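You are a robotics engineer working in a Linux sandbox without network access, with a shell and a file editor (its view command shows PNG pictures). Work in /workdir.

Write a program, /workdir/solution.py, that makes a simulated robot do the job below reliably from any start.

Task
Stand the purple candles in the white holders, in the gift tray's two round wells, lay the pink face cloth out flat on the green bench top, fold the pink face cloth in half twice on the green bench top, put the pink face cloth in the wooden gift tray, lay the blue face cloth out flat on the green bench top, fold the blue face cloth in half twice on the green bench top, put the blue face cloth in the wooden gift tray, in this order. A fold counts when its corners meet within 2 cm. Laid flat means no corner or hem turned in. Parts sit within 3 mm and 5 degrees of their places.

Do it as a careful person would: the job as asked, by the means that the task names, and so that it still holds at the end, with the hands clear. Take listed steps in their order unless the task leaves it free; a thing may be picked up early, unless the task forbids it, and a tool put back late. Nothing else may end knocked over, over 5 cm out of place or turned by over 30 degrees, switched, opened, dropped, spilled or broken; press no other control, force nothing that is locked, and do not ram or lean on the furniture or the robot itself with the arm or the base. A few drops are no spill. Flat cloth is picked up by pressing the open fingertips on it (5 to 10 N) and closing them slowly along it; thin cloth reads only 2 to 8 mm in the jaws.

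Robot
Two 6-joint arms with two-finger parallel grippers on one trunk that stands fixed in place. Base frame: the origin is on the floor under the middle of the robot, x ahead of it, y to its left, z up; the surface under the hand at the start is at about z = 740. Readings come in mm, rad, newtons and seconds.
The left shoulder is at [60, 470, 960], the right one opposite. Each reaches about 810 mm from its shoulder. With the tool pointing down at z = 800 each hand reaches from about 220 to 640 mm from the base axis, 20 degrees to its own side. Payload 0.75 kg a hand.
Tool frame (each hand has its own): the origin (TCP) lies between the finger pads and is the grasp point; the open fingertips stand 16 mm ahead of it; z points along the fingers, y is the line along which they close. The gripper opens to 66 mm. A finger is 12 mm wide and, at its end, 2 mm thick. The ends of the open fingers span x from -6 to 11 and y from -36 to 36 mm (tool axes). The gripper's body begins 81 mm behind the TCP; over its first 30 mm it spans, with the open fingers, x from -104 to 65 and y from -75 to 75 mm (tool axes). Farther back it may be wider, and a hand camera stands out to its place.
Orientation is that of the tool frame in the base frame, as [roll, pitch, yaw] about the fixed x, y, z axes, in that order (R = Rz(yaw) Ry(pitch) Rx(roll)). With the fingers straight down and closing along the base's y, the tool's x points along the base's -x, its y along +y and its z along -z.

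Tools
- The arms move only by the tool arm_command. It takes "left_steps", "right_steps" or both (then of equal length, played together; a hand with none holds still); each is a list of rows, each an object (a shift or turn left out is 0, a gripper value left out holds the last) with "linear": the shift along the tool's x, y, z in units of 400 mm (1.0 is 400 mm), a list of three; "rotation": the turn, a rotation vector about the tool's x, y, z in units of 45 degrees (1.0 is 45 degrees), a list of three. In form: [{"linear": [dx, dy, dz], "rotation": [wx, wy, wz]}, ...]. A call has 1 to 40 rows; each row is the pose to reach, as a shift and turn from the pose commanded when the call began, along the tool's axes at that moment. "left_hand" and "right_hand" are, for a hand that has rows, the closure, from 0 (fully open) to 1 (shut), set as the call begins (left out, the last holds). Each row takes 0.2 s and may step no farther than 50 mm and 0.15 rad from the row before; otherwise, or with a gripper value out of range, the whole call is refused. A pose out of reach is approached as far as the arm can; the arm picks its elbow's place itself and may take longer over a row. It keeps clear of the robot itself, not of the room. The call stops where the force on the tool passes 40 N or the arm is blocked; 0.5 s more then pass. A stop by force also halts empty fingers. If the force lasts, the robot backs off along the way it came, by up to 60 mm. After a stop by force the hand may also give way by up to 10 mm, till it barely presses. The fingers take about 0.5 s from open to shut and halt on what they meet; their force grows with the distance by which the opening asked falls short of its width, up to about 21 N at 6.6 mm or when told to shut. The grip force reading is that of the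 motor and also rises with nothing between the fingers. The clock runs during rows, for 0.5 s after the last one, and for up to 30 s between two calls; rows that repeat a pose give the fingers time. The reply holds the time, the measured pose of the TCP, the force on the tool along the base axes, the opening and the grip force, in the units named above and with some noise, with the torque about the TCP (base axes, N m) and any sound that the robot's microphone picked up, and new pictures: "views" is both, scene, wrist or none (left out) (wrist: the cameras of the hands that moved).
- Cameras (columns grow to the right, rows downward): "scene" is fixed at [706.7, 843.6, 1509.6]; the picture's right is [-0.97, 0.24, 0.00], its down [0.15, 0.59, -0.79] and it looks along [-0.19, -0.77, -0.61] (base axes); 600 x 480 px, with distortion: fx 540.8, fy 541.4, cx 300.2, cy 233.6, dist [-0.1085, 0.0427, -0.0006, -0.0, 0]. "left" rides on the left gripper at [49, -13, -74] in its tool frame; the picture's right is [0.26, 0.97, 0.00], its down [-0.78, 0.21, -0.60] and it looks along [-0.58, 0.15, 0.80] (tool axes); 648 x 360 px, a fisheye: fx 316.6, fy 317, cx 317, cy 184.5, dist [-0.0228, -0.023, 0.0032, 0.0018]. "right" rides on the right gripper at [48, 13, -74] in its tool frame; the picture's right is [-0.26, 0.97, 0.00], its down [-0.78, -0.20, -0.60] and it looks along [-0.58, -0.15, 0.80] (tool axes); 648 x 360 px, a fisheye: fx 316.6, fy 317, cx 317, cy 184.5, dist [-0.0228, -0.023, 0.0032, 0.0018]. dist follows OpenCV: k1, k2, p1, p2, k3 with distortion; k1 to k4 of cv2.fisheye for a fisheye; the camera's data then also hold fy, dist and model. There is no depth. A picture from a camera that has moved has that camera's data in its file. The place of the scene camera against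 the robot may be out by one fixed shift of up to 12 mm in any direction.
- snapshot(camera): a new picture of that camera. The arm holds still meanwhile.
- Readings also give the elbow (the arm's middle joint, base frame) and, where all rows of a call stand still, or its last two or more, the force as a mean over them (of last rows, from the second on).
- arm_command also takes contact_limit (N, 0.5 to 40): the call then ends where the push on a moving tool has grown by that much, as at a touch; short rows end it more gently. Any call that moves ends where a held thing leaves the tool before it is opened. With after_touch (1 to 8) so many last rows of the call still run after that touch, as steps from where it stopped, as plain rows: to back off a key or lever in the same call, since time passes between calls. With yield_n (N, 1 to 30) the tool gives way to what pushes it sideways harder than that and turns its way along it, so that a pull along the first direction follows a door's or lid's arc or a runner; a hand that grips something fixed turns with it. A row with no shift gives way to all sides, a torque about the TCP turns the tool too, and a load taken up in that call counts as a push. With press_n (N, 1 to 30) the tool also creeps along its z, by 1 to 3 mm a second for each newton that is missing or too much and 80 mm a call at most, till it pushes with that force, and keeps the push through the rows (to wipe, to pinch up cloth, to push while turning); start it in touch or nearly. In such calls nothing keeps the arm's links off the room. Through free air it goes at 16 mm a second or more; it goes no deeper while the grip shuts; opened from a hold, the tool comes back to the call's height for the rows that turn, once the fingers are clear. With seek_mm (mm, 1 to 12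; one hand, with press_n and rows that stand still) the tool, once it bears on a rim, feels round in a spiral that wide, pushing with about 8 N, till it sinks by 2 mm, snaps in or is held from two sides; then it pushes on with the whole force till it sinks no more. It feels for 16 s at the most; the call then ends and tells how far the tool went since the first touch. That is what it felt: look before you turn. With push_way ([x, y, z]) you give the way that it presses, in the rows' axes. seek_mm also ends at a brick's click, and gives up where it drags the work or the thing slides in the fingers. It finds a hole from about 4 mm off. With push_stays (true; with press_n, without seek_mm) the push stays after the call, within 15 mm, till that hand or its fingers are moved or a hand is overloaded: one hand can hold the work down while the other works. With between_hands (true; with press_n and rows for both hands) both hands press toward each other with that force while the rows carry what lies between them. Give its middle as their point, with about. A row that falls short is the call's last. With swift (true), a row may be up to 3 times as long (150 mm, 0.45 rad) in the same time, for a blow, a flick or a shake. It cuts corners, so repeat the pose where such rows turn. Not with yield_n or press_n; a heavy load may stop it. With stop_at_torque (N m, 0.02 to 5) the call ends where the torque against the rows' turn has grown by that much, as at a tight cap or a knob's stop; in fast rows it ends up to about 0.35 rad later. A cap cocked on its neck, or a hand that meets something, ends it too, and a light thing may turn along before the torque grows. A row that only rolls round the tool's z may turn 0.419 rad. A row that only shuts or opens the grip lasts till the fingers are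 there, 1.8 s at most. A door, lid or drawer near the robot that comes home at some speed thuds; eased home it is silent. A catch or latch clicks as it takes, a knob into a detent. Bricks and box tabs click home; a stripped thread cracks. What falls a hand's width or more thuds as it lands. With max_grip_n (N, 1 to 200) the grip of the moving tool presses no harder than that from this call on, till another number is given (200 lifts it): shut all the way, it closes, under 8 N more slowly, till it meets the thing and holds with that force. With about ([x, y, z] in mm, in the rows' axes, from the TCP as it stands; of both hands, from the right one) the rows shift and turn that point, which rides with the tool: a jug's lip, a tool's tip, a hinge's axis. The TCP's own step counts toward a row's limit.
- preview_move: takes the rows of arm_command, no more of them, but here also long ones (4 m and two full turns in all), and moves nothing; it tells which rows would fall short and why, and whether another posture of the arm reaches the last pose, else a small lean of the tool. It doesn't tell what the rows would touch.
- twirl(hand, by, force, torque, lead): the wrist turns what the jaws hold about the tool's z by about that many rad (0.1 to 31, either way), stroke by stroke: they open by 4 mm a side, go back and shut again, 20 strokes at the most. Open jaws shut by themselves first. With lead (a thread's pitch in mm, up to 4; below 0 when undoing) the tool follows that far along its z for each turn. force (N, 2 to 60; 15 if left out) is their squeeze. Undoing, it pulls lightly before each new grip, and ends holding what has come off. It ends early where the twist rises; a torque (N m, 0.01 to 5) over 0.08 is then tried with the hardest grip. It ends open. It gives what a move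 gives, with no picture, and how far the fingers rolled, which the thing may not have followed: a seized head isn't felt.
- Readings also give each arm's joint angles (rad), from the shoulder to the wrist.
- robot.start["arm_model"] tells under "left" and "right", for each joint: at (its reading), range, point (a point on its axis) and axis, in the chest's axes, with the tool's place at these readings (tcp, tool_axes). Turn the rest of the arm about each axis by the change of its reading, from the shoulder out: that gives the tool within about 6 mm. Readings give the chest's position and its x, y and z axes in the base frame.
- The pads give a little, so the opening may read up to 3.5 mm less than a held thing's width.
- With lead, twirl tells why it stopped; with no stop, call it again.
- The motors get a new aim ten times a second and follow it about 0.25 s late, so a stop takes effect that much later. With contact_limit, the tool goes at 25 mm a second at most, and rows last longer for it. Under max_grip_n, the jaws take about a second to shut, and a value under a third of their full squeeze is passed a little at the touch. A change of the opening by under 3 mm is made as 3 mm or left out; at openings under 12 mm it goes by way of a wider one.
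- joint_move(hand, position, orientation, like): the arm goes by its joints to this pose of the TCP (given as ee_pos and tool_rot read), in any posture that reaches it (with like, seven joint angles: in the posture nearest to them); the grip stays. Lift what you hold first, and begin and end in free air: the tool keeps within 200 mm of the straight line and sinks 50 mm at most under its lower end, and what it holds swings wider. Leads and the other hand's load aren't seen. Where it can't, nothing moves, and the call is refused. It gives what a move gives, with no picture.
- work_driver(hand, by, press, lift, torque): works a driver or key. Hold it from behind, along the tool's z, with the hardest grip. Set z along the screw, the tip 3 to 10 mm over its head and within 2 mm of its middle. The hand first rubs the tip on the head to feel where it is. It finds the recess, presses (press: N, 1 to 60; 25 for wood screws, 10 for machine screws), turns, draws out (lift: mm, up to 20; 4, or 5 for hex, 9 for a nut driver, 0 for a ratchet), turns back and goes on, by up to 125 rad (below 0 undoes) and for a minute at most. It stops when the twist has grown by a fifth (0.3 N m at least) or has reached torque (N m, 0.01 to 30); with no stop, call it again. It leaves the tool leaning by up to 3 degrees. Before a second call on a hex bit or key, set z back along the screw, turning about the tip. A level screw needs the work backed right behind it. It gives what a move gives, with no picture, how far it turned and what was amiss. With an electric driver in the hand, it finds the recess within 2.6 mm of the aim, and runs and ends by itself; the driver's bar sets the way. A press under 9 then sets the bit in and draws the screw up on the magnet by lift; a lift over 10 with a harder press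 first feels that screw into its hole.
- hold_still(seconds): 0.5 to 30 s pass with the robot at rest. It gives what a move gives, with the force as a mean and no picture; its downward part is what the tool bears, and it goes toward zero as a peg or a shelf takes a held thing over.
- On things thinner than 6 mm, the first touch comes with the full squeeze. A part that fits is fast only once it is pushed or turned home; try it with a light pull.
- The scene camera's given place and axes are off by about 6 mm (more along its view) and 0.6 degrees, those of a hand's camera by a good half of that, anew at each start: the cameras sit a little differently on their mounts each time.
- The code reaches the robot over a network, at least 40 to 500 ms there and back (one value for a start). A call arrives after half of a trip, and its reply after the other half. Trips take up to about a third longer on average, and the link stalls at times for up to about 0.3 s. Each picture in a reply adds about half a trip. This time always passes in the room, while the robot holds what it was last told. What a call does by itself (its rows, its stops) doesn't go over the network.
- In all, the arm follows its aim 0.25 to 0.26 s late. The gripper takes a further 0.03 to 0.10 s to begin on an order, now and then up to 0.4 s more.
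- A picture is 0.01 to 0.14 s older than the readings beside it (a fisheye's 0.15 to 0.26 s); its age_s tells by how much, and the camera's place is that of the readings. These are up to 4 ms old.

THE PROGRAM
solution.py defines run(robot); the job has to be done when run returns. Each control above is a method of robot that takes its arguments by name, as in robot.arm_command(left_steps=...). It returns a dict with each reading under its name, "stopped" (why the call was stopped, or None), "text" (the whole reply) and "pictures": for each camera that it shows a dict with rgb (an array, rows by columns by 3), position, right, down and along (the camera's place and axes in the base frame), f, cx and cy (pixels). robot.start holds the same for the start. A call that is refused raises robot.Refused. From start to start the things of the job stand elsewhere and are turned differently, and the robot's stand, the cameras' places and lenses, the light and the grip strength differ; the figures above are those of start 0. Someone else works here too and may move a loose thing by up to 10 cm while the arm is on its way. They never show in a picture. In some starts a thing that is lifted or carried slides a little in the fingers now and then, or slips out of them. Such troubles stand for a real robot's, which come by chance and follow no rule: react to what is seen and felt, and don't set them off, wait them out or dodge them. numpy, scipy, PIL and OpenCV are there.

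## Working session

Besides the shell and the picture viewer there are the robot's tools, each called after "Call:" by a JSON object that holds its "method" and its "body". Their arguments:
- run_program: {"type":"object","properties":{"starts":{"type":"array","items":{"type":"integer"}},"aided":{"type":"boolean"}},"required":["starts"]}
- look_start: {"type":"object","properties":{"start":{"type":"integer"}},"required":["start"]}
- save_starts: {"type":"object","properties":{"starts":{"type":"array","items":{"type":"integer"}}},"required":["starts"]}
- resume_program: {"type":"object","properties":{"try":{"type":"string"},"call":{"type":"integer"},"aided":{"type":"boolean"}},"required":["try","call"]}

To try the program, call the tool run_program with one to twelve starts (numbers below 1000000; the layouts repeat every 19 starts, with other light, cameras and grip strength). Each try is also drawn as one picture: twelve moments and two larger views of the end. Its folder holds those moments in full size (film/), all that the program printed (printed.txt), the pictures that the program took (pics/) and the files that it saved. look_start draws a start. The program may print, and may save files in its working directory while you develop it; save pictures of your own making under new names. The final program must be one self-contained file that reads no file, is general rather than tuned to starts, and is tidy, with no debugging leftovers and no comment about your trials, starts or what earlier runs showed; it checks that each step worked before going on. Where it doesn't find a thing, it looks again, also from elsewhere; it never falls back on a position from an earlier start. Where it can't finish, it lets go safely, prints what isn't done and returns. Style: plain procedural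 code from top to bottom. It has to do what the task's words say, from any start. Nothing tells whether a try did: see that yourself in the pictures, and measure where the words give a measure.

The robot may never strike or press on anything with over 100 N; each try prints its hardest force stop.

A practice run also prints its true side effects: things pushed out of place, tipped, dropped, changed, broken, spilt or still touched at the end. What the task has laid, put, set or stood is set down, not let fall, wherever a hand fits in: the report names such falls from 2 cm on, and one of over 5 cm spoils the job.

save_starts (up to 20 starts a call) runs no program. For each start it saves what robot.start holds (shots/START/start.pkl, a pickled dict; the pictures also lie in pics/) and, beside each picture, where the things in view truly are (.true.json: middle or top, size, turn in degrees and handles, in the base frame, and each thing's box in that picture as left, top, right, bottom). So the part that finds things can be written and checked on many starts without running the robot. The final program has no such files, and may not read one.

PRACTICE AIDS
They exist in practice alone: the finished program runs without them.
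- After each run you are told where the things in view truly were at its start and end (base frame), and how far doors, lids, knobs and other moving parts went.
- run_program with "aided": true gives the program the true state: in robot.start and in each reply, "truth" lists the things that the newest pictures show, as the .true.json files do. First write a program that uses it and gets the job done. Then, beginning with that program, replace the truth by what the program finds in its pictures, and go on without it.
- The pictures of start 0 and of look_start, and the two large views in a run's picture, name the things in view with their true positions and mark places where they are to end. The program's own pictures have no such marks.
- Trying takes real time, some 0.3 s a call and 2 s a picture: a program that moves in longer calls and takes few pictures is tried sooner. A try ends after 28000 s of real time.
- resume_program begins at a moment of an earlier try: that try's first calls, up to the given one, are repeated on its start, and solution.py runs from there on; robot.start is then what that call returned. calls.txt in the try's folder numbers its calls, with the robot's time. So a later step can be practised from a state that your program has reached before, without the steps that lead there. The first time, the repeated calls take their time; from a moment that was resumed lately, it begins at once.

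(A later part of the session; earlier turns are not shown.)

```bash
cd /workdir; cat src/p0_head.py src/p1_motion.py
```

```text
"""Pack the gift tray: stand the candles in their holders in the wells, then flatten, fold and pack both face cloths.

Lengths are in mm and angles in rad. A pose is [x, y, z, yaw, lean_x, lean_y]: the TCP, the turn about the vertical
(0: the fingers close along y and the camera looks along x) and the lean of the fingers away from straight down.
"""
import itertools

import cv2
import numpy as np
from scipy.ndimage import maximum_filter1d
from scipy.optimize import least_squares
from scipy.spatial.transform import Rotation

HANDS = ('left', 'right')
SIDE = {'left': 1.0, 'right': -1.0}
TABLE = 740.0
UP = np.array([0.0, 0.0, 1.0])
FINGERTIP = np.array([3.0, 0.0, 16.0])   # middle between the fingertips, tool frame
OPEN = 66.0
WRIST_TO_TCP = 200.0
PLAY = np.array([3.3, 11.5, 0.0, 8.0, 3.0, 3.5, 3.0]) / 1000   # how far a joint's aim must lead it against friction
ARM, REACH = 605.0, 587.0                # shoulder to wrist: stretched out, and with a reserve
LOWEST_UPPER_ARM = 0.19
STAND_FRONT = 170.0
HULL = np.array([[x, y * sign, z] for sign in (-1, 1) for x, y, z in   # outermost points of a hand, tool frame
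                 [(85, 25, -85), (80, 25, -115), (-104, 25, -90), (0, 75, -85), (35, 35, -200), (-35, 35, -200)]], float)

TRAY_HALF = np.array([200.0, 90.0])      # tray frame: x from the wells' end to the far end, z from the bench top
TRAY_WALL, TRAY_HEIGHT, TRAY_FLOOR = 7.0, 34.0, 5.0
BLOCK_END, BLOCK_HEIGHT = -130.0, 24.0
WELLS, WELL_RADIUS = np.array([[-165.2, -41.6], [-165.2, 41.6]]), 25.3
PARTS = {'holder': {'radius': 24.3, 'height': 48.0, 'grip': 25.0},
         'candle': {'radius': 19.3, 'height': 62.0, 'grip': 21.0}}
HOLDER_BORE, HOLDER_FLOOR = 20.3, 5.0

CLOTH, LAYER = 257.0, 5.5                # a face cloth's side and thickness
THIN = 3.6                               # a single layer reads less than this in the jaws
SPOTS = {'pink': 106.0, 'blue': -40.0}   # where along the tray each cloth is to lie
FAR_LOOK, NEAR_LOOK = (115.0, 0.0, 40), (45.0, 15.0, 16)   # distance back, distance past the place, how far to search
MOVES = 20                               # the most moves spent on one cloth

HUES = {'pink': (-14, 30, 0.10), 'purple': (38, 85, 0.20), 'blue': (105, 165, 0.16),
        'green': (180, 255, 0.13), 'wood': (-85, -38, 0.12)}

rig = {}      # the robot and, for each hand, its readings and its calibration
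world = {}    # what has been found on the bench


class GiveUp(Exception):
    """A step could not be finished."""


# ---------------------------------------------------------------- geometry

def turn(vector):
    return Rotation.from_rotvec(vector).as_matrix()


def rotation_vector(matrix):
    return Rotation.from_matrix(matrix).as_rotvec()


def heading(angle):
    return np.array([np.cos(angle), np.sin(angle)])


def bearing(vector):
    return np.arctan2(vector[1], vector[0])


def wrap(angle):
    return (angle + np.pi) % (2 * np.pi) - np.pi


def length(vector):
    return np.linalg.norm(vector, axis=-1)


def unit(vector):
    return vector / (np.linalg.norm(vector, axis=-1, keepdims=True) + 1e-9)


def turned(vector, angle):
    return turn(UP * angle)[:2, :2] @ vector


def leaning(lean):
    return turn([lean[1], -lean[0], 0.0])


def tool_axes(pose):
    return leaning(pose[4:]) @ turn(UP * pose[3]) @ np.diag([-1.0, 1.0, -1.0])


def yaw_and_lean(axes):
    lean = unit(axes[:2, 2]) * np.arccos(np.clip(-axes[2, 2], -1.0, 1.0))
    return bearing(-(leaning(-lean) @ axes)[:, 0]), lean


def wrist_offset(hand, position, axes):
    return position - WRIST_TO_TCP * axes[:, 2] - rig[hand]['shoulder']


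def arm_plane(hand, position, axes):
    return turn(UP * bearing(wrist_offset(hand, position, axes)))


def as_read(hand, pose):
    """The position and axes that the readings show when the hand truly has this pose."""
    position, axes = pose[:3] - rig[hand]['shift'], tool_axes(pose)
    return position, turn(-arm_plane(hand, position, axes) @ rig[hand]['tilt']) @ axes


def in_reach(hand, pose):
    wrist = wrist_offset(hand, *as_read(hand, pose))
    upper_arm = np.arcsin(wrist[2] / length(wrist)) + np.arccos(min(1.0, length(wrist) / ARM))
    return length(wrist) <= REACH and upper_arm >= LOWEST_UPPER_ARM


def arm_bearing(hand, xy):
    return bearing(xy[:2] - rig[hand]['shoulder'][:2])


def pose_at(hand, tip, yaw, lean=(0.0, 0.0)):
    """The pose with the fingertips at tip; the yaw is taken within the wrist's range."""
    middle = arm_bearing(hand, np.asarray(tip, float))
    pose = np.r_[tip, middle + wrap(yaw - middle), lean]
    pose[:3] -= tool_axes(pose) @ FINGERTIP
    return pose


def rolled_pose(hand, tip, yaw, lean, roll):
    """A pose that leans forward about the closing line, and is then rolled (a lean vector) as a whole."""
    return pose_at(hand, tip, *yaw_and_lean(leaning(roll) @ tool_axes(np.r_[tip, yaw, lean * heading(yaw)])))


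def reaching(hand, tip, yaw, lean=(0.0, 0.0)):
    """The pose at this lean, or leaning as much farther away from the shoulder as the reach needs."""
    outward = heading(arm_bearing(hand, np.asarray(tip, float)))
    for angle in np.arange(0.0, 1.2, 0.035):
        pose = pose_at(hand, tip, yaw, lean + angle * outward)
        if in_reach(hand, pose):
            break
    return pose


def tip_of(pose):
    return pose[:3] + tool_axes(pose) @ FINGERTIP


def shifted(pose, shift):
    return pose + np.r_[shift, 0.0, 0.0, 0.0]


def backed(pose, distance):
    return shifted(pose, -distance * tool_axes(pose)[:, 2])


# ---------------------------------------------------------------- readings and moves

def update_pose(hand):
    """Turn a hand's readings into its true pose, by its calibration."""
    arm = rig[hand]
    axes = turn(arm_plane(hand, arm['read_at'], arm['read_axes']) @ arm['tilt']) @ arm['read_axes']
    yaw, lean = yaw_and_lean(axes)
    middle = arm_bearing(hand, arm['read_at'])
    arm['axes'] = axes
    arm['pose'] = np.r_[arm['read_at'] + arm['shift'], middle + wrap(yaw - middle), lean]


def take_readings(reply):
    for hand in HANDS:
        if hand + '_ee_pos' in reply:
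            arm = rig[hand]
            arm['read_at'] = np.array(reply[hand + '_ee_pos'], float)
            arm['read_axes'] = Rotation.from_euler('xyz', reply[hand + '_tool_rot']).as_matrix()
            arm['angles'], arm['width'] = np.array(reply[hand + '_joint angles']), reply[hand + '_width']
            update_pose(hand)
    return reply


def set_up(robot):
    rig.clear()
    world.clear()
    rig.update(robot=robot, scene_shift=np.zeros(3))
    for hand in HANDS:
        model = robot.start['arm_model'][hand]
        rig[hand] = {'model': model, 'shoulder': np.add(robot.start['chest position'], model['point'][1]),
                     'tilt': np.zeros(3), 'shift': np.zeros(3), 'mount': np.zeros(3), 'lead': np.zeros(7)}
    take_readings(robot.hold_still(seconds=0.5))
    for hand in HANDS:
        rig[hand]['sent_axes'] = rig[hand]['read_axes']


def jacobian(hand, angles):
    """The TCP's shift and turn for a turn of each joint."""
    model = rig[hand]['model']
    points, axes = np.array(model['point'] + [model['tcp']], float), np.array(model['axis'], float)
    for joint, change in enumerate(angles - model['at']):
        rotation = turn(axes[joint] * change)
        points[joint:] = points[joint] + (points[joint:] - points[joint]) @ rotation.T
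        axes[joint:] = axes[joint:] @ rotation.T
    return np.vstack([np.cross(axes, points[-1] - points[:-1]).T, axes.T])


def rows_through(hand, poses):
    """The rows that take the hand through true poses, with the aims leading the joints the way they turn."""
    arm, rows = rig[hand], []
    angles, lead, wanted, sent = arm['angles'], arm['lead'], arm['lead'], arm['sent_axes']
    weight = np.array([1.0, 1.0, 1.0, 200.0, 200.0, 200.0])
    for before, pose in zip([arm['pose']] + poses, poses):
        rates = jacobian(hand, angles)
        step = np.r_[pose[:3] - before[:3], rotation_vector(tool_axes(pose) @ tool_axes(before).T)]
        change = np.linalg.lstsq(rates * weight[:, None], step * weight, rcond=0.02)[0]
        angles, wanted = angles + change, np.clip(wanted + 8.0 * change, -PLAY, PLAY)
        lead = lead + np.clip(wanted - lead, -PLAY, PLAY)
        extra = rates @ (lead - arm['lead'])
        position, axes = as_read(hand, pose)
        axes = turn(extra[3:]) @ axes
        rows.append({'linear': (sent.T @ (position + extra[:3] - arm['read_at']) / 400.0).tolist(),
                     'rotation': (rotation_vector(sent.T @ axes @ arm['read_axes'].T @ sent) / (np.pi / 4)).tolist()})
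    arm['lead'] = lead
    return rows


def send(rows, grip, options):
    """One arm_command; grip is the opening, for all hands that have rows or by hand."""
    for hand in rows:
        options[hand + '_steps'] = rows[hand]
        opening = grip.get(hand) if isinstance(grip, dict) else grip
        if opening is not None:
            options[hand + '_hand'] = float(np.clip(1.0 - opening / OPEN, 0.0, 1.0))
    reply = take_readings(rig['robot'].arm_command(**options))
    for hand in rows:
        arm = rig[hand]
        arm['sent_axes'] = arm['sent_axes'] @ turn(np.array(rows[hand][-1]['rotation']) * np.pi / 4)
        if 'measured' in (reply['stopped'] or '') or length(rotation_vector(arm['sent_axes'].T @ arm['read_axes'])) > 0.12:
            arm['sent_axes'], arm['lead'] = arm['read_axes'], np.zeros(7)
    return reply


def move(paths, speed=190.0, grip=None, rest=0, views=None, **options):
    """Move hands together through lists of poses of equal length; speed (mm/s) may be given for each leg."""
    hands = list(paths)
    legs = np.array([[rig[hand]['pose']] + list(paths[hand]) for hand in hands]).transpose(1, 0, 2)
    speeds = np.broadcast_to(speed, len(legs) - 1)
    steps = []
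    for start, end, leg_speed in zip(legs, legs[1:], speeds):
        swing = np.abs(end[:, 3] - start[:, 3]) + length(end[:, 4:] - start[:, 4:])
        count = int(np.ceil(max(length(end[:, :3] - start[:, :3]).max() / (0.2 * leg_speed), swing.max() / 0.12, 1)))
        steps += [start + (end - start) * k / count for k in range(1, count + 1)]
    steps += [steps[-1]] * max(rest, 2 - len(steps))
    for first in range(0, len(steps), 40):
        part = steps[first:first + 40]
        rows = {hand: rows_through(hand, [step[k] for step in part]) for k, hand in enumerate(hands)}
        last = {'views': views} if views and first + 40 >= len(steps) else {}
        reply = send(rows, grip, {**options, **last})
        if reply['stopped']:
            break
    return reply


def go(hand, *poses, **options):
    return move({hand: poses}, **options)


def stay(hands, rows=2, grip=None, **options):
    """Keep the commanded poses while the fingers move or the tool presses."""
    still = [{'linear': [0.0, 0.0, 0.0], 'rotation': [0.0, 0.0, 0.0]}] * rows
    return send({hand: still for hand in hands}, grip, options)


def raised(hand, height):
    """The hand's present pose with the fingertips at least this high over the bench."""
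    pose = rig[hand]['pose']
    tip = tip_of(pose)
    return pose if tip[2] >= TABLE + height else reaching(hand, at_height(tip[:2], height), pose[3], pose[4:])


def parking_pose(hand):
    return pose_at(hand, np.r_[rig[hand]['shoulder'][:2] + [185.0, -20.0 * SIDE[hand]], TABLE + 250.0], 0.0)


def park(hands=HANDS, views=None):
    """Lift the hands and take them out of the scene camera's way."""
    def away():
        return [hand for hand in hands if length(rig[hand]['pose'][:3] - parking_pose(hand)[:3]) > 45.0]

    reply = move({hand: [raised(hand, 130.0), parking_pose(hand)] for hand in away() or hands[:1]}, views=views)
    for height in (130.0, 60.0):
        for hand in away():
            reply = go(hand, raised(hand, height), parking_pose(hand), views=views)
    return reply
```

```bash
cd /workdir; cat src/p2_vision.py
```

```text
# ---------------------------------------------------------------- pictures

def picture(camera, reply=None):
    """A camera's picture (from the reply, else a new one) with its calibrated place and its colour maps."""
    if reply is None or camera not in (reply.get('pictures') or {}):
        reply = rig['robot'].snapshot(camera=camera)
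    pic = dict(reply['pictures'][camera], camera=camera)
    pic['axes'] = np.array([pic['right'], pic['down'], pic['along']], float)
    pic['position'] = np.array(pic['position'], float)
    if camera == 'scene':
        pic['position'] += rig['scene_shift']
    else:
        arm = rig[camera]
        change = arm['axes'] @ arm['read_axes'].T
        pic['position'] = arm['pose'][:3] + change @ (pic['position'] - arm['read_at']) + arm['axes'] @ arm['mount']
        pic['axes'] = pic['axes'] @ change.T
    pic['log'] = np.log(cv2.GaussianBlur(np.asarray(pic['rgb'], np.float32), (0, 0), 0.8) + 8.0)
    red, blue = pic['log'][..., 0] - pic['log'][..., 1], pic['log'][..., 2] - pic['log'][..., 1]
    pic.update(red=red, blue=blue, hue=np.degrees(np.arctan2(blue, red)), chroma=np.hypot(red, blue),
               greenness=-(red + blue) / 2)
    dark = ((pic['log'].max(axis=2) < np.log(46.0)) & ((blue < 0.15) | (pic['chroma'] < 0.25))).astype(np.uint8)
    pic['dark'] = cv2.morphologyEx(dark, cv2.MORPH_OPEN, np.ones((7, 7), np.uint8)) > 0
    return pic


def colour(pic, name):
    low, high, chroma = HUES[name]
    in_hue = (pic['hue'] - low) % 360 < high - low
    return (in_hue & (pic['chroma'] > chroma) & (pic['log'].max(axis=2) > np.log(36.0))).astype(np.float32)


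def project(pic, points):
    x, y, z = np.moveaxis((points - pic['position']) @ pic['axes'].T, -1, 0)
    k = pic['dist']
    if pic['model'] == 'fisheye':
        radius = np.hypot(x, y) + 1e-9
        angle = np.arctan2(radius, z)
        scale = angle * np.polyval([k[3], k[2], k[1], k[0], 1.0], np.minimum(angle, 1.3) ** 2) / radius
        u, v = x * scale, y * scale
    else:
        x, y = x / np.maximum(z, 1.0), y / np.maximum(z, 1.0)
        square = x * x + y * y
        scale = np.polyval([k[4], k[1], k[0], 1.0], square)
        u = x * scale + 2 * k[2] * x * y + k[3] * (square + 2 * x * x)
        v = y * scale + 2 * k[3] * x * y + k[2] * (square + 2 * y * y)
    return np.stack([pic['cx'] + pic['f'] * u, pic['cy'] + pic['fy'] * v], axis=-1)


def sample(image, pixels, outside=0.0):
    pixels = pixels.astype(np.float32)
    return cv2.remap(np.asarray(image, np.float32), pixels[..., 0], pixels[..., 1], cv2.INTER_LINEAR,
                     borderValue=outside)


def grid(low, high, step):
    """Points of a plan of the bench: the first index runs along x, the second along y."""
    return np.stack(np.meshgrid(np.arange(low[0], high[0], step), np.arange(low[1], high[1], step), indexing='ij'), -1)


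def at_height(xy, height):
    xy = np.asarray(xy, float)
    return np.concatenate([xy, np.full(xy.shape[:-1] + (1,), TABLE + height)], axis=-1)


def plan_view(pic, image, points, height, outside=0.0):
    return sample(image, project(pic, at_height(points, height)), outside)


def biggest_patch(mask):
    count, labels, stats, _ = cv2.connectedComponentsWithStats(mask.astype(np.uint8))
    return labels == 1 + np.argmax(stats[1:, cv2.CC_STAT_AREA]) if count > 1 else np.zeros(mask.shape, bool)


# ---------------------------------------------------------------- fitting models to edges

def line_edges(start, end, count):
    points = np.linspace(start, end, 2 * count + 1)[1::2]
    return np.stack([points, points + unit(np.subtract(end, start))], axis=1)


def circle_edges(middle, radius, count, arc=(0.0, 2 * np.pi)):
    angles = np.linspace(*arc, count, endpoint=False)[:, None] + [0.0, 0.03]
    return np.add(middle, radius * np.stack([np.cos(angles), np.sin(angles), 0 * angles], axis=-1))


def displaced(points, motion, pivot):
    return pivot + (points - pivot) @ turn(motion[:3]).T + motion[3:]


def fit_edges(pic, edges, pivot, spread, widths, motion=np.zeros(6), hidden=None):
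    """The rigid motion (turn about pivot, shift) that lays a model's edges on the picture's, and how many then fit."""
    blind = cv2.dilate((pic['dark'] if hidden is None else pic['dark'] | hidden).astype(np.uint8), np.ones((7, 7)))
    index = np.arange(len(edges))
    for width in widths:
        pixels = project(pic, displaced(edges, motion, pivot))
        normals = unit(pixels[:, 1] - pixels[:, 0])[:, ::-1] * [-1.0, 1.0]
        offsets = np.arange(-width - 1.0, width + 1.1, 0.5)
        across = pixels[:, :1] + normals[:, None] * offsets[:, None]
        profile, offsets = np.exp(sample(pic['log'], across)), offsets[2:-2]
        profile /= profile.mean(axis=(1, 2), keepdims=True)
        unseen = sample(blind, across, 1.0)[:, 2:-2] > 0
        contrast = length(profile[:, 4:] - profile[:, :-4]) * ~unseen
        best = np.clip((contrast * np.exp(-0.5 * (offsets / width) ** 2)).argmax(axis=1), 1, len(offsets) - 2)
        before, peak, after = (contrast[index, best + k] for k in (-1, 0, 1))
        found = (peak > 0.1) & (peak >= np.maximum(before, after)) & ~unseen[:, len(offsets) // 2]
        offset = offsets[best] + 0.25 * (before - after) / np.minimum(before - 2 * peak + after, -1e-6)
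        targets, normals = (pixels[:, 0] + normals * offset[:, None])[found], normals[found]

        def misses(trial):
            gaps = ((project(pic, displaced(edges[found, 0], trial, pivot)) - targets) * normals).sum(axis=1)
            return np.r_[np.sign(gaps) * np.sqrt(2 * np.log1p((gaps / 0.7) ** 2)) * 0.5, trial / spread]

        result = least_squares(misses, motion, x_scale=spread, max_nfev=20)
        motion = result.x
    return motion, int((np.abs(result.fun[:-6]) < 0.6).sum())


# ---------------------------------------------------------------- the tray, the bench and the hands' calibration

def from_tray(points):
    """Tray frame to base frame."""
    x, y, yaw = world['tray']
    return np.asarray(points, float) @ turn(UP * yaw).T + [x, y, TABLE]


def to_tray(points):
    x, y, yaw = world['tray']
    return (np.asarray(points, float) - [x, y, TABLE]) @ turn(UP * yaw)


def tray_outline(pic):
    """Samples of the tray's outline as this camera sees it, and the outward directions there (tray frame)."""
    eye = to_tray(pic['position'])
    edges, outward = [], []
    for axis, sign in itertools.product((0, 1), (-1, 1)):
        out = np.eye(3)[axis] * sign
        along = np.eye(3)[1 - axis] * TRAY_HALF[1 - axis]
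        top = BLOCK_HEIGHT if (axis, sign) == (0, -1) else TRAY_HEIGHT
        middle = out * TRAY_HALF[axis] + UP * (0.0 if eye @ out > TRAY_HALF[axis] else top)
        edges.append(line_edges(middle - along, middle + along, 30 if axis else 18))
        outward += [out] * len(edges[-1])
    return np.concatenate(edges), np.array(outward)


def tray_edges(pic):
    (x, y), wall, top, block = TRAY_HALF, TRAY_WALL, TRAY_HEIGHT, BLOCK_HEIGHT
    edges = [tray_outline(pic)[0], line_edges([x - wall, wall - y, top], [x - wall, y - wall, top], 12),
             line_edges([BLOCK_END, wall - y, block], [BLOCK_END, y - wall, block], 14)]
    for sign in (-1, 1):
        edges.append(line_edges([-x, sign * (y - wall), top], [x - wall, sign * (y - wall), top], 30))
        if sign * to_tray(pic['position'])[1] > y:
            edges.append(line_edges([-x, sign * y, top], [x, sign * y, top], 30))
    for well, filled in zip(WELLS, world['filled']):
        if not filled:
            edges.append(circle_edges(np.r_[well, block], WELL_RADIUS, 36))
    return from_tray(np.concatenate(edges))


def align_tray(pic, pivot, spread, hidden=None):
    """The motion of the tray's model that fits the picture: first by its colour against the bench, then by edges."""
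    outline, outward = tray_outline(pic)
    woodness = (colour(pic, 'wood') - colour(pic, 'green')) * (1.0 if hidden is None else ~hidden)
    random = np.random.default_rng(0)
    motion, scatter, fits = np.zeros(6), spread * 1.3, []
    for margin in (20.0, 16.0, 12.0, 9.0, 7.0, 5.0, 4.0, 3.0, 3.0, 2.0, 2.0, 2.0):
        probes = from_tray(np.array([outline[:, 0] - outward * margin, outline[:, 0] + outward * margin]))
        trials = motion + random.normal(size=(400, 6)) * scatter
        pixels = project(pic, pivot + np.einsum('tij,spj->tspi', turn(trials[:, :3]), probes - pivot) + trials[:, None, None, 3:])
        smooth = cv2.GaussianBlur(woodness, (0, 0), 0.4 * margin)
        scores = (sample(smooth, pixels[:, 0]) - sample(smooth, pixels[:, 1])).sum(axis=1)
        best = trials[np.argsort(0.5 * ((trials / spread) ** 2).sum(axis=1) - scores)[:25]]
        motion, scatter = best.mean(axis=0), 0.4 * scatter + 0.6 * best.std(axis=0)
    for start in [motion, np.zeros(6), *best[:3]]:
        fits.append(fit_edges(pic, tray_edges(pic), pivot, spread, (5, 3, 2, 2), start, hidden))
    return max(fits, key=lambda fit: fit[1])


def find_bench(pic):
    """Find the green top in a scene picture; False if it doesn't show."""
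    points = grid((100.0, -900.0), (1200.0, 900.0), 3.0)
    green = (plan_view(pic, colour(pic, 'green'), points, 0.0) > 0.5).astype(np.uint8)
    green = biggest_patch(cv2.morphologyEx(green, cv2.MORPH_OPEN, np.ones((3, 3))))
    if green.sum() < 15000:
        return False
    world['bench'] = np.percentile(points[green], [0.1, 99.9], axis=0)
    return True


def find_tray(pic):
    """Find the tray in a scene picture; False if it doesn't show."""
    points = grid(world['bench'][0] - 10.0, world['bench'][1] + 10.0, 3.0)
    wood = biggest_patch(plan_view(pic, colour(pic, 'wood'), points, TRAY_HEIGHT / 2) > 0.5)
    if wood.sum() < 2000:
        return False
    middle, sides, angle = cv2.minAreaRect(points[wood].astype(np.float32))
    yaw = np.radians(angle) + (np.pi / 2 if sides[1] > sides[0] else 0.0)
    known, fits = world.get('tray'), []
    for end in (0.0, np.pi):
        if known is None or np.cos(yaw + end - known[2]) > 0.0:
            world['tray'] = np.r_[middle, wrap(yaw + end)]
            motion, count = align_tray(pic, at_height(middle, 0.0), np.array([0.004, 0.004, 0.03, 8.0, 8.0, 6.0]))
            fits.append((count, world['tray'] + motion[[3, 4, 2]], motion[5]))
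    count, found, world['tray_rise'] = max(fits, key=lambda fit: fit[0])
    world['tray'] = found if count > 70 else known
    dbg('tray', [f[0] for f in fits], found, np.degrees(found[2]), world['tray_rise'])
    return count > 70


def on_bench(xy, margin):
    low, high = world['bench']
    return np.all((xy > low + margin) & (xy < high - margin), axis=-1)


def calibrate_mount(hand, pic):
    """Correct the camera's place on the hand by where the tips of the open fingers show."""
    arm, step = rig[hand], 0.25
    outline = grid((-10.0, -8.0), (16.1, 12.1), step)
    x, y = outline[..., 0], outline[..., 1]
    finger = ((y > 0) & (x < 8.0 - 0.33 * y) & (y > -0.45 * (2.0 + x))).astype(np.float32)
    tips = []
    for sign in (-1, 1):
        window = (grid((-18.0, -16.0), (24.1, 20.1), step) + [0.0, OPEN / 2]) * [1, sign]
        points = np.concatenate([window, np.full(window.shape[:2] + (1,), FINGERTIP[2])], axis=-1)
        seen = sample(pic['log'].max(axis=2) < np.log(62.0), project(pic, arm['pose'][:3] + points @ arm['axes'].T))
        _, quality, _, (column, row) = cv2.minMaxLoc(cv2.matchTemplate(seen, finger, cv2.TM_CCOEFF_NORMED))
        if quality < 0.8:
            return False
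        tips.append([row * step - 8.0, sign * (OPEN / 2 + column * step - 8.0), FINGERTIP[2]])
    eye = arm['axes'].T @ (pic['position'] - arm['pose'][:3])
    scale = OPEN / (tips[1][1] - tips[0][1])
    arm['mount'] = arm['mount'] + UP * FINGERTIP[2] - (np.mean(tips, axis=0) - eye) * scale - eye
    return True


def correct_hand(hand, motion):
    """Take a motion of the tray's model about the TCP as an error of the hand's pose."""
    arm = rig[hand]
    arm['tilt'] = arm['tilt'] - arm_plane(hand, arm['read_at'], arm['read_axes']).T @ motion[:3]
    arm['shift'] = arm['shift'] - turn(-motion[:3]) @ motion[3:]
    update_pose(hand)


# ---------------------------------------------------------------- holders and candles

def ring_mean(image, inner, outer, step):
    reach = int(np.ceil(outer / step))
    radius = length(grid((-reach, -reach), (reach + 1, reach + 1), 1.0)) * step
    kernel = ((radius >= inner) & (radius <= outer)).astype(np.float32)
    return cv2.filter2D(image, -1, kernel / kernel.sum())


def part_scores(pic, kind, points, step, foot=0.0):
    """For each point of a plan, how much the picture looks like an upright part standing there (0 to 1)."""
    radius, height = PARTS[kind]['radius'], PARTS[kind]['height']
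    if kind == 'candle':
        top, middle, low = (plan_view(pic, colour(pic, 'purple'), points, foot + height * k) for k in (1.0, 0.65, 0.3))
        body = np.minimum.reduce([ring_mean(view, 0.0, radius - 2.0, step) for view in (top, middle, low)])
        return body - 0.4 * ring_mean(top, radius + 1.0, radius + 6.0, step)
    grey = ((pic['greenness'] < 0.12) & (pic['chroma'] < 0.33) & ~pic['dark']).astype(np.float32)
    grey, light = (plan_view(pic, image, points, foot + height) for image in (grey, pic['log'].min(axis=2)))
    rim = ring_mean(light, HOLDER_BORE + 0.5, radius - 0.5, step)
    contrast = np.minimum(rim - ring_mean(light, 13.0, HOLDER_BORE - 2.0, step),
                          rim - ring_mean(light, radius + 2.0, radius + 7.0, step))
    return ring_mean(grey, 0.0, radius, step) * np.tanh(np.maximum(contrast, 0.0) / 0.3)


def find_parts(pic, kind, low, high, step=2.0):
    """Places of up to two upright parts that stand on the bench within a rectangle, the clearest first."""
    points = grid(np.subtract(low, 35.0), np.add(high, 35.0), step)
    in_tray = np.all(np.abs(to_tray(at_height(points, 0.0))[..., :2]) < TRAY_HALF + 8.0, axis=-1)
    inside = np.all((points >= low) & (points <= high), axis=-1) & on_bench(points, -15.0) & ~in_tray
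    scores, places = part_scores(pic, kind, points, step) * inside, []
    while len(places) < 2 and scores.max() > 0.4:
        places.append(points.reshape(-1, 2)[scores.argmax()])
        dbg('quiet', kind, places[-1], scores.max())
        scores = scores * (length(points - places[-1]) > 36.0)
    return places


def part_edges(kind, top, axis, eye):
    """The edges of a part, seen from eye, whose top face has its middle at top."""
    radius, height = PARTS[kind]['radius'], PARTS[kind]['height']
    frame = turn(np.cross(UP, axis))
    view = frame.T @ (eye - top)
    facing, half = bearing(view), np.arccos(min(1.0, radius / length(view[:2])))
    if kind == 'holder':
        edges = [circle_edges(-0.5 * UP, radius - 0.2, 48), circle_edges(-0.7 * UP, HOLDER_BORE, 48)]
    else:
        edges = [circle_edges(0.0 * UP, radius - 1.4, 24, (facing - 1.1, facing + 1.1)),
                 circle_edges(-1.2 * UP, radius, 40, (facing + 1.5, facing + 2 * np.pi - 1.5))]
    if half > 0.5:
        edges.append(circle_edges((2.5 - height) * UP, radius - 0.5, 16, (facing - 0.8 * half, facing + 0.8 * half)))
        for sign in (-1, 1):
            side = np.r_[radius * heading(facing + sign * half), 0.0]
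            edges.append(line_edges(side - 8.0 * UP, side + (6.0 - height) * UP, 8))
    return top + np.concatenate(edges) @ frame.T


def fit_part(pic, kind, top, axis, spread):
    """Refine the middle of a part's top face and its axis; also gives how many edge points fit."""
    for widths in ((10, 6, 4), (3, 2, 2)):
        motion, count = fit_edges(pic, part_edges(kind, top, axis, pic['position']), top, spread, widths)
        top, axis = top + motion[3:], turn(motion[:3]) @ axis
    return top, axis, count
```

```bash
cd /workdir; cat src/p3_parts.py src/p4_seecloth.py
```

```text
# ---------------------------------------------------------------- getting to know the bench

def look_at_tray(hand, pose):
    """Calibrate a hand and its camera on the tray, seen from a pose; False if the tray doesn't fit the picture."""
    reply = go(hand, raised(hand, 130.0), pose, grip=OPEN, rest=2, views='wrist')
    calibrate_mount(hand, picture(hand, reply))
    motion, count = align_tray(picture(hand, reply), rig[hand]['pose'][:3], np.array([0.06, 0.06, 0.08, 12.0, 12.0, 5.0]))
    dbg('look_at_tray', hand, count, np.degrees(motion[:3]), motion[3:], rig[hand]['mount'])
    if count < 80:
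        return False
    correct_hand(hand, motion)
    return True


def tray_viewpoint(hand, attempt):
    if hand == 'right':
        tip = from_tray([-TRAY_HALF[0] + 10.0 * attempt, 0.0, 160.0 + 35.0 * attempt])
        return pose_at(hand, tip, world['tray'][2])
    outward = heading(arm_bearing(hand, world['tray']))
    poses = (pose_at(hand, at_height(world['tray'][:2] - back * outward, 190.0 + 35.0 * attempt),
                     bearing(outward), 0.45 * outward) for back in range(260, 900, 20))
    return next(pose for pose in poses if in_reach(hand, pose))


def survey():
    """Find the bench and the tray, and bring both hands and the scene camera into one frame."""
    world['filled'] = [None, None]
    for attempt in itertools.count():
        pic = picture('scene', park(views='scene'))
        if find_bench(pic) and find_tray(pic):
            break
        if attempt == 2:
            raise GiveUp('the green bench or the tray is not in view')
    rig['scene_shift'][2] -= world['tray_rise']
    world['eye'] = pic['position']
    for hand in ('left', 'right'):
        if not any(look_at_tray(hand, tray_viewpoint(hand, attempt)) for attempt in range(3)):
            raise GiveUp('the %s camera does not find the tray' % hand)
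        if hand == 'left':
            park([hand])
    low_view = pose_at('right', from_tray([WELLS[0, 0], 0.0, 75.0]), world['tray'][2])
    sight_on_tray('right', go('right', low_view, speed=120.0, rest=2, views='wrist'), [])
    common = np.r_[(rig['left']['shift'] + rig['right']['shift'])[:2] / 2, 0.0]
    rig['scene_shift'] -= common
    world['tray'] -= common
    world['bench'] -= common[:2]
    for hand in HANDS:
        rig[hand]['shift'] -= common
        update_pose(hand)


# ---------------------------------------------------------------- holders and candles

def look_for_parts():
    """The loose holders and candles, and everything on the bench that a hand or a carried part must clear."""
    pic = picture('scene', park(views='scene'))
    find_tray(pic)
    world['parts'] = [(kind, place) for kind in PARTS for place in find_parts(pic, kind, *world['bench'])]
    points = grid(*world['bench'], 10.0)
    cloth = np.maximum(colour(pic, 'pink'), colour(pic, 'blue'))
    heaps = np.minimum(plan_view(pic, cloth, points, 5.0), plan_view(pic, cloth, points, 25.0)) > 0.5
    world['heaps'] = points[heaps & on_bench(points, 25.0)]
    dbg('parts', [(k, p) for k, p in world['parts']])


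def obstacles(apart_from):
    """Rows of x, y, radius and height for what stands on the bench, but for the part at the given place."""
    rows = [[*place, PARTS[kind]['radius'], PARTS[kind]['height'] + 7.0]
            for kind, place in world['parts'] if length(place - apart_from) > 30.0]
    rows += [[*place, 7.0, 50.0] for place in world['heaps']]
    rows += [[*place[:2], 2.0, TRAY_HEIGHT] for place in from_tray(at_height(
        grid(-TRAY_HALF, TRAY_HALF + 1.0, 20.0).reshape(-1, 2), 0.0))]
    rows += [[*from_tray(np.r_[well, 0.0])[:2], WELL_RADIUS, 56.0 if filled == 'holder' else 80.0]
             for well, filled in zip(WELLS, world['filled']) if filled]
    return np.array(rows)


def best_grasp(hand, place, others):
    """The yaw and the forward lean that reach a place with the most room for the fingers, and their cost."""
    best = (np.inf, 0.0, 0.0)
    for swing in np.arange(-1.6, 1.61, 0.2):
        yaw = arm_bearing(hand, place) + swing
        fingers = place + np.outer([-42.0, 42.0], heading(yaw + np.pi / 2))
        room = (length(fingers[:, None] - others[:, :2]) - others[:, 2]).min()
        for lean in np.arange(0.0, 0.95 if abs(swing) < 0.9 else 0.01, 0.05):
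            if all(in_reach(hand, pose_at(hand, at_height(place, h), yaw, lean * heading(yaw))) for h in (25.0, 110.0)):
                cost = 0.05 * abs(swing) + (0.5 + lean if lean else 0.0) + max(0.0, 25.0 - room) / 25.0
                best = min(best, (cost, yaw, lean))
                break
    return best


def holds(hand, kind):
    return abs(rig[hand]['width'] + 0.5 - 2 * PARTS[kind]['radius']) < 3.5


def see_held_part(hand, kind, pic, axis_spread):
    """Measure where the part sits in the fingers (tool frame)."""
    arm = rig[hand]
    spread = np.array([axis_spread, axis_spread, 1e-3, 3.0, 3.0, 3.0])
    top, axis, count = fit_part(pic, kind, arm['pose'][:3] + arm['axes'] @ arm['top'], arm['axes'] @ arm['axis'], spread)
    if count > 28:
        arm['top'], arm['axis'] = arm['axes'].T @ (top - arm['pose'][:3]), arm['axes'].T @ axis
    dbg('held', kind, count, arm['top'], np.degrees(arm['axis'][:2]), 'top', top, np.degrees(axis[:2]))


def pick_part(hand, kind, place, yaw, lean):
    """Close in on a part by the hand's camera, grip it near its top and lift it; False if it isn't held."""
    arm, part = rig[hand], PARTS[kind]

    def over(height):
        return pose_at(hand, at_height(place, height), yaw, lean * heading(yaw))

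    go(hand, raised(hand, 115.0), over(115.0), grip=OPEN)
    for search in (45.0, 20.0, 20.0):
        pic = picture(hand, go(hand, over(92.0), speed=120.0, rest=2, views='wrist'))
        seen = find_parts(pic, kind, place - search, place + search, 1.0)
        if not seen:
            return False
        top, _, count = fit_part(pic, kind, at_height(seen[0], part['height']), UP, np.array([0.01, 0.01, 1e-3, 4, 4, 3]))
        dbg('pick', hand, kind, 'expected', place, 'seen', seen[0], top, count)
        place = top[:2]
        if not in_reach(hand, shifted(over(part['height']), np.r_[-12.0 * heading(arm_bearing(hand, place)), 0.0])):
            return False
        if length(place - tip_of(arm['pose'])[:2]) < 10.0:
            break
    height = top[2] - TABLE
    go(hand, over(height + 14.0), speed=100.0)
    go(hand, over(height - part['grip']), speed=80.0)
    if length(tip_of(arm['pose']) - at_height(place, height - part['grip'])) > 2.5:
        go(hand, over(height - part['grip']))
    stay([hand], 3, grip=0.0)
    if not holds(hand, kind):
        stay([hand], 2, grip=OPEN)
        return False
    arm['top'] = arm['axes'].T @ (top - arm['pose'][:3]) * [1, 0, 1]
    arm['axis'] = unit(arm['axes'].T @ UP * [1, 0, 1])
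    reply = go(hand, shifted(arm['pose'], UP * 22.0), speed=120.0, rest=1, views='wrist')
    if holds(hand, kind):
        see_held_part(hand, kind, picture(hand, reply), 0.02)
    return holds(hand, kind)


def pose_for_foot(hand, kind, foot, yaw):
    """The pose that has the held part upright with the middle of its foot at a point."""
    arm = rig[hand]
    pose = pose_at(hand, foot, yaw)
    axis = tool_axes(pose) @ arm['axis']
    pose[4:] = unit(axis[:2]) * np.arccos(min(1.0, axis[2]))
    pose[:3] = foot - tool_axes(pose) @ (arm['top'] - PARTS[kind]['height'] * arm['axis'])
    return pose


def foot_of(hand, kind):
    arm = rig[hand]
    return arm['pose'][:3] + arm['axes'] @ (arm['top'] - PARTS[kind]['height'] * arm['axis'])


def carry_part(hand, kind, goal, yaw):
    """Carry the held part over what lies in its way to a point."""
    start = foot_of(hand, kind)
    others = obstacles(start[:2])
    gaps = length(np.linspace(start[:2], goal[:2], 30)[:, None] - others[:, :2]).min(axis=0) - others[:, 2]
    height = max(others[gaps < 55.0, 3].max(initial=0.0) + 16.0, 25.0, goal[2] - TABLE)
    go(hand, pose_for_foot(hand, kind, at_height(start[:2], height), rig[hand]['pose'][3]), speed=120.0)
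    if holds(hand, kind):
        go(hand, pose_for_foot(hand, kind, at_height(goal[:2], height), yaw), speed=160.0)
    return holds(hand, kind)


def let_go_of_part(hand):
    stay([hand], 2, grip=OPEN)
    return go(hand, shifted(rig[hand]['pose'], UP * 55.0), speed=150.0, rest=2, views='wrist')


def set_part_down(hand, kind, place, yaw):
    if carry_part(hand, kind, at_height(place, 25.0), yaw):
        go(hand, pose_for_foot(hand, kind, at_height(place, 10.0), yaw), speed=100.0)
        go(hand, pose_for_foot(hand, kind, at_height(place, -9.0), yaw), speed=20.0, contact_limit=7.0)
        let_go_of_part(hand)


def free_place(hand, origin, lean):
    """A place with room around it that this hand reaches at its lean, and the right hand upright."""
    others, best = obstacles(origin), (-np.inf, None)
    for place in grid(*world['bench'], 15.0).reshape(-1, 2):
        yaw = arm_bearing(hand, place)
        if (on_bench(place, 55.0) and in_reach('right', pose_at('right', at_height(place, 160.0), 0.0))
                and in_reach(hand, pose_at(hand, at_height(place, 130.0), yaw, lean * heading(yaw)))):
            room = (length(place - others[:, :2]) - others[:, 2]).min()
            best = max(best, (min(room, 75.0) - 0.02 * length(place - origin), place), key=lambda entry: entry[0])
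    return best[1] if best[0] > 32.0 else None


def covered_by(pic, cylinders):
    """The pixels covered by upright cylinders, each given by its foot, radius and height."""
    mask = np.zeros(pic['dark'].shape, np.uint8)
    for foot, radius, height in cylinders:
        rings = np.concatenate([circle_edges(foot + UP * z, radius, 24)[:, 0] for z in (0.0, height)])
        cv2.fillConvexPoly(mask, cv2.convexHull(project(pic, rings).astype(np.int32)), 1)
    return mask > 0


def filled_wells():
    return [(from_tray(np.r_[well, BLOCK_HEIGHT]), WELL_RADIUS, 30.0 if filled == 'holder' else 50.0)
            for well, filled in zip(WELLS, world['filled']) if filled]


def sight_on_tray(hand, reply, cylinders):
    """Correct the hand's pose by the tray in its picture; False if the tray isn't where it was."""
    pic, spread = picture(hand, reply), np.array([0.01, 0.01, 0.015, 5.0, 5.0, 2.5])
    motion, count = align_tray(pic, rig[hand]['pose'][:3], spread, covered_by(pic, cylinders + filled_wells()))
    dbg('quiet sight', count, np.degrees(motion[:3]), motion[3:])
    found = count >= 30 and length(motion[3:]) < 14.0
    if found:
        correct_hand(hand, motion)
    return found


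def sight_on_mouth(hand, kind, reply, mouth):
    """Measure the held part and the rim that it has to pass in one picture; None if the rim doesn't show."""
    see_held_part(hand, kind, picture(hand, reply), 0.015)
    held = [(foot_of(hand, kind), PARTS[kind]['radius'], PARTS[kind]['height'])]
    sight_on_tray(hand, reply, held)
    pic, held = picture(hand, reply), [(foot_of(hand, kind), PARTS[kind]['radius'] - 0.5, PARTS[kind]['height'])]
    radii = [WELL_RADIUS] if kind == 'holder' else [HOLDER_BORE, PARTS['holder']['radius'] - 0.2]
    edges = np.concatenate([circle_edges(mouth, radius, 140 // len(radii)) for radius in radii])
    fits = [fit_edges(pic, edges, mouth, np.array([1e-3, 1e-3, 1e-3, 2.0, 2.0, 1e-3]), widths, hidden=covered_by(pic, held))
            for widths in ((3, 2, 2), (9, 5, 3, 2))]
    motion, count = max(fits, key=lambda fit: fit[1])
    dbg('mouth', [f[1] for f in fits], motion[3:], 'foot', foot_of(hand, kind) - mouth - motion[3:])
    return mouth + motion[3:] if count >= 14 else None


def seat_part(hand, kind, well):
    """Lower the held part into a well, or into the holder in it, till it is just over the floor there."""
    floor = TRAY_FLOOR if kind == 'holder' else TRAY_FLOOR + HOLDER_FLOOR
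    rim = BLOCK_HEIGHT if kind == 'holder' else TRAY_FLOOR + PARTS['holder']['height']
    depth = min(rim - floor, PARTS[kind]['height'] - PARTS[kind]['grip'] - 2.0)
    mouth, yaw = from_tray(np.r_[well, rim]), world['tray'][2]

    def lower_to(gap, **options):
        return go(hand, pose_for_foot(hand, kind, mouth + UP * gap, yaw), **options)

    if not carry_part(hand, kind, mouth + UP * 22.0, yaw):
        return False
    for _ in range(4):
        sighted = False
        for gap in (16.0, 9.0):
            reply = lower_to(gap, speed=80.0, rest=2, views='wrist')
            if not holds(hand, kind):
                return False
            seen = sight_on_mouth(hand, kind, reply, mouth)
            if seen is not None:
                mouth, sighted = seen, True
        if not sighted:
            return False
        for _ in range(4):
            lower_to(3.5)
            dbg('foot', foot_of(hand, kind) - mouth)
            if length((foot_of(hand, kind) - mouth)[:2]) < 1.1:
                break
        reply = lower_to(-7.0, speed=25.0, rest=1, contact_limit=6.0, views='wrist')
        see_held_part(hand, kind, picture(hand, reply), 0.04)
        dbg('in', foot_of(hand, kind) - mouth)
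        if foot_of(hand, kind)[2] < mouth[2] - 3.5:
            lower_to(2.0 - depth, speed=50.0)
            dbg('down', foot_of(hand, kind) - mouth)
            if foot_of(hand, kind)[2] < mouth[2] + 9.0 - depth:
                return True
        go(hand, shifted(rig[hand]['pose'], UP * (mouth[2] + 22.0 - foot_of(hand, kind)[2])), speed=120.0)
    return False


def shows_seated(hand, kind, well, reply):
    """Whether the hand's picture shows the part upright at its full depth."""
    foot = from_tray(np.r_[well, TRAY_FLOOR if kind == 'holder' else TRAY_FLOOR + HOLDER_FLOOR])
    radius, height = PARTS[kind]['radius'], PARTS[kind]['height']
    sight_on_tray(hand, reply, [(foot + UP * 19.0, WELL_RADIUS, height - 19.0)])
    pic, top = picture(hand, reply), foot + UP * height
    if kind == 'candle':
        rim = PARTS['holder']['height'] - HOLDER_FLOOR
        expected = covered_by(pic, [(foot + UP * rim, radius, height - rim)]) & ~pic['dark']
        seen = (colour(pic, 'purple') > 0) & covered_by(pic, [(foot + UP * rim, 1.6 * radius, height - 15.0)])
        dbg('seated', kind, (expected & seen).sum() / max(1, (expected | seen).sum()))
        return (expected & seen).sum() > 0.55 * (expected | seen).sum()
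    motion, count = fit_edges(pic, part_edges(kind, top, UP, pic['position'])[:-32], top,
                              np.array([0.05, 0.05, 1e-3, 3.0, 3.0, 3.0]), (10, 6, 3, 2))
    dbg('seated', kind, count, np.degrees(motion[:3]), motion[3:])
    return count > 18 and length(motion[3:5]) < 7.0 and abs(motion[5]) < 9.0


def leave_seated(hand, kind, well):
    """Let go of the part; whether it is then seen in its place, from near or from higher up."""
    if shows_seated(hand, kind, well, let_go_of_part(hand)):
        return True
    return shows_seated(hand, kind, well, go(hand, shifted(rig[hand]['pose'], [-15.0, 0.0, 35.0]), rest=2, views='wrist'))


def stand_part(kind, index):
    """Bring a holder into a well, or a candle into the holder there."""
    for _ in range(8):
        look_for_parts()
        places = [place for name, place in world['parts'] if name == kind]
        if not places:
            continue
        grasps = [(best_grasp(hand, place, obstacles(place)), hand, place) for hand in HANDS for place in places]
        (_, yaw, lean), hand, place = min(grasps, key=lambda entry: entry[0][0] + 0.5 * (entry[1] == 'left')
                                          + 1e-4 * length(entry[2] - world['tray'][:2]))
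        direct = hand == 'right' and lean == 0.0
        if not direct:
            lean = max(lean, 0.25)
            stop = free_place(hand, place, lean)
        dbg('stand', kind, index, hand, place, yaw, lean)
        if not pick_part(hand, kind, place, yaw, lean):
            continue
        place = foot_of(hand, kind)[:2]
        if not direct:
            set_part_down(hand, kind, stop, arm_bearing(hand, stop))
        elif seat_part(hand, kind, WELLS[index]):
            if leave_seated(hand, kind, WELLS[index]):
                world['filled'][index] = kind
                return
        elif holds(hand, kind):
            set_part_down(hand, kind, place, yaw)
    raise GiveUp('a %s could not be stood in its place' % kind)


def stand_candles():
    far_first = np.argsort([from_tray(np.r_[well, 0.0])[1] for well in WELLS])
    for kind in ('holder', 'candle'):
        for index in far_first:
            stand_part(kind, index)


# ---------------------------------------------------------------- seeing cloth

def cloth_colour(pic, name):
    """Where the picture has the cloth's colour, which fades toward white in bright light."""
    red, blue = pic['red'], pic['blue']
    faded = (red < -0.02) & (blue > 0.1) if name == 'blue' else (red > 0.03) & (blue > -0.04) & (blue < 0.14 + 0.3 * red)
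    return (colour(pic, name) > 0) | (faded & (pic['log'].max(axis=2) > np.log(140.0)))


def cloth_plan(pic, name, points, foot=0.0):
    """For points of a plan: +1 under the cloth, -1 beside it and 0 where the picture doesn't tell."""
    other = (pic['greenness'] > 0.08) | (pic['log'].max(axis=2) > np.log(50.0))
    signs = np.where(cloth_colour(pic, name), 1.0, -1.0 * other) * ~covered_by(pic, filled_wells())
    plan = np.minimum(plan_view(pic, signs, points, foot), plan_view(pic, signs, points, foot + LAYER))
    low, high = world['bench']
    known = np.all((points > low - [60.0, -4.0]) & (points < high + [0.0, -4.0 if name == 'blue' else 60.0]), axis=-1)
    if pic['camera'] in HANDS:
        rays = (at_height(points, foot) - pic['position']) @ rig[pic['camera']]['axes']
        known &= rays[..., 0] > -0.42 * rays[..., 2]   # farther on, the fingers are in the way
    return (plan * known).astype(np.float32)


def cloth_outline(pic, name, foot=0.0):
    """The cloth's outline on the bench, counterclockwise in steps of 2 mm; None if it doesn't show."""
    low = world['bench'][0] - 60.0
    plan = cloth_plan(pic, name, grid(low, world['bench'][1] + 60.0, 1.5), foot)
    patch = biggest_patch(cv2.GaussianBlur(plan, (0, 0), 1.0) > 0.1)
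    if patch.sum() < 1500:
        return None
    contours, _ = cv2.findContours(patch.astype(np.uint8), cv2.RETR_EXTERNAL, cv2.CHAIN_APPROX_NONE)
    points = low + 1.5 * max(contours, key=len)[:, 0, ::-1]
    points = sum(np.roll(points, k, axis=0) for k in (-1, 0, 1)) / 3
    way = np.r_[0.0, np.cumsum(length(np.diff(points, axis=0)))]
    return np.stack([np.interp(np.arange(0.0, way[-1], 2.0), way, values) for values in points.T], axis=1)


def area(outline):
    return cv2.contourArea(outline.astype(np.float32))


def side_of(direction, way):
    """An edge's direction and the direction into the cloth, for an edge that runs with (1) or against (-1) the outline."""
    return unit(direction), turned(unit(direction), way * np.pi / 2)


def outline_corners(outline):
    """The outline's corners, each with its two sides and with how much it looks like a corner of the cloth (0 to 1)."""
    def chords(near, far):
        return [np.roll(outline, -way * far, axis=0) - np.roll(outline, -way * near, axis=0) for way in (1, -1)]

    def bends(near, far):
        after, before = chords(near, far)
        return wrap(bearing(after.T) - bearing(-before.T))

    bend, sharp, true_bend = bends(0, 10), bends(1, 6), bends(3, 16)
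    corners = []
    for index in np.flatnonzero((bend == maximum_filter1d(bend, 21, mode='wrap')) & (bend > 0.55)):
        sides = [side_of(chord[index], way) for chord, way in zip(chords(3, 16), (1, -1))]
        rightness = np.interp(true_bend[index], [0.7, 1.15, 1.45, 1.8, 2.4], [0.05, 0.4, 1.0, 1.0, 0.6])
        sharpness = np.clip(sharp[index] / max(true_bend[index], 0.7) / 0.85, 0.3, 1.0)
        place = outline[index] - 3.0 * unit(sides[0][0] + sides[1][0])
        corners.append({'index': index, 'place': place, 'sides': sides, 'inset': 17.0, 'merit': rightness * sharpness})
    return corners


def straight_run(outline, index, way):
    """The points of the outline from one of them on, as far as they keep close to a straight line."""
    points = outline[(index + way * np.arange(min(150, len(outline) // 2))) % len(outline)] - outline[index]
    count = 2
    while count < len(points) and np.abs(points[:count] @ turned(unit(points[count]), np.pi / 2)).max() < 9.0:
        count += 1
    return outline[index] + points[:count]


def rectangle(outline, forward=(1.0, 0.0)):
    """The outline as a rectangle: its middle, its axis nearest to forward, its sides along and across that, and its misfit."""
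    angle = np.radians(cv2.minAreaRect(outline.astype(np.float32))[2])
    axis = max((heading(angle + k * np.pi / 2) for k in range(4)), key=lambda direction: direction @ forward)
    axes = np.array([axis, turned(axis, np.pi / 2)])
    local = outline @ axes.T
    low, high = np.percentile(local, [8, 92], axis=0)
    beyond = np.maximum(low - local, local - high).max(axis=1)
    gaps = [length(local - corner).min() for corner in itertools.product(*zip(low, high))]
    return {'middle': (low + high) / 2 @ axes, 'axes': axes, 'sides': high - low,
            'misfit': max(np.abs(beyond).max(), max(gaps))}


def corner_of(shape, far, left, inset):
    """A rectangle's corner (far and left are 1 or -1), held across the side that runs to the left or the right."""
    forward, sideways = -far * shape['axes'][0], -left * shape['axes'][1]
    place = shape['middle'] + shape['sides'] / 2 * [far, left] @ shape['axes']
    return {'place': place, 'sides': [(sideways, forward), (forward, sideways)], 'inset': inset}


def edge_hold(place, side):
    return {'place': place, 'sides': [side, (-side[0], side[1])], 'inset': 0.0}


def other_side(hold):
    return {**hold, 'sides': hold['sides'][::-1]}


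def sight_hold(pic, name, hold, search, swing=0.45):
    """Put a corner or a point of an edge where the picture shows it; False if there is none near."""
    is_corner, arm = hold['inset'] > 0.0, 28 if pic['camera'] in HANDS else 50
    offsets = grid([-search - arm] * 2, [search + arm + 1] * 2, 1.0)
    plan = cloth_plan(pic, name, hold['place'] + offsets)
    known, window, total = (plan != 0).astype(np.float32), grid((-arm, -arm), (arm + 1, arm + 1), 1.0), 0.0
    for along, inward in hold['sides']:
        responses = []
        for angle in np.linspace(-swing, swing, 9):
            u, v = window @ turned(along, angle), window @ turned(inward, angle)
            strips = [((u > 0) & (u < arm) & (np.abs(v) < 5.0)) * np.clip(sign * v, 0.0, 1.0) for sign in (1, -1)]
            inner, outer = (strip / strip.sum() for strip in strips)
            in_view = np.minimum(cv2.filter2D(known, -1, inner), cv2.filter2D(known, -1, outer))
            contrast = np.minimum(cv2.filter2D(plan, -1, inner - outer) / 2, in_view)
            responses.append(contrast / np.maximum(in_view, 0.6) - 0.1 * abs(angle))
        total = total + np.max(responses, axis=0) / 2
    astray = length(offsets) > search if is_corner else np.abs(offsets @ hold['sides'][0][0]) > 1.0
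    scores = (total - 0.15 * (length(offsets) / search) ** 2 - 9.0 * astray).ravel()
    best = scores.argmax()
    dbg('quiet sight', pic['camera'], hold['place'], offsets.reshape(-1, 2)[best], float(total.ravel()[best]))
    if total.ravel()[best] < 0.5:
        return False
    hold['place'] = hold['place'] + offsets.reshape(-1, 2)[best]
    return True
```

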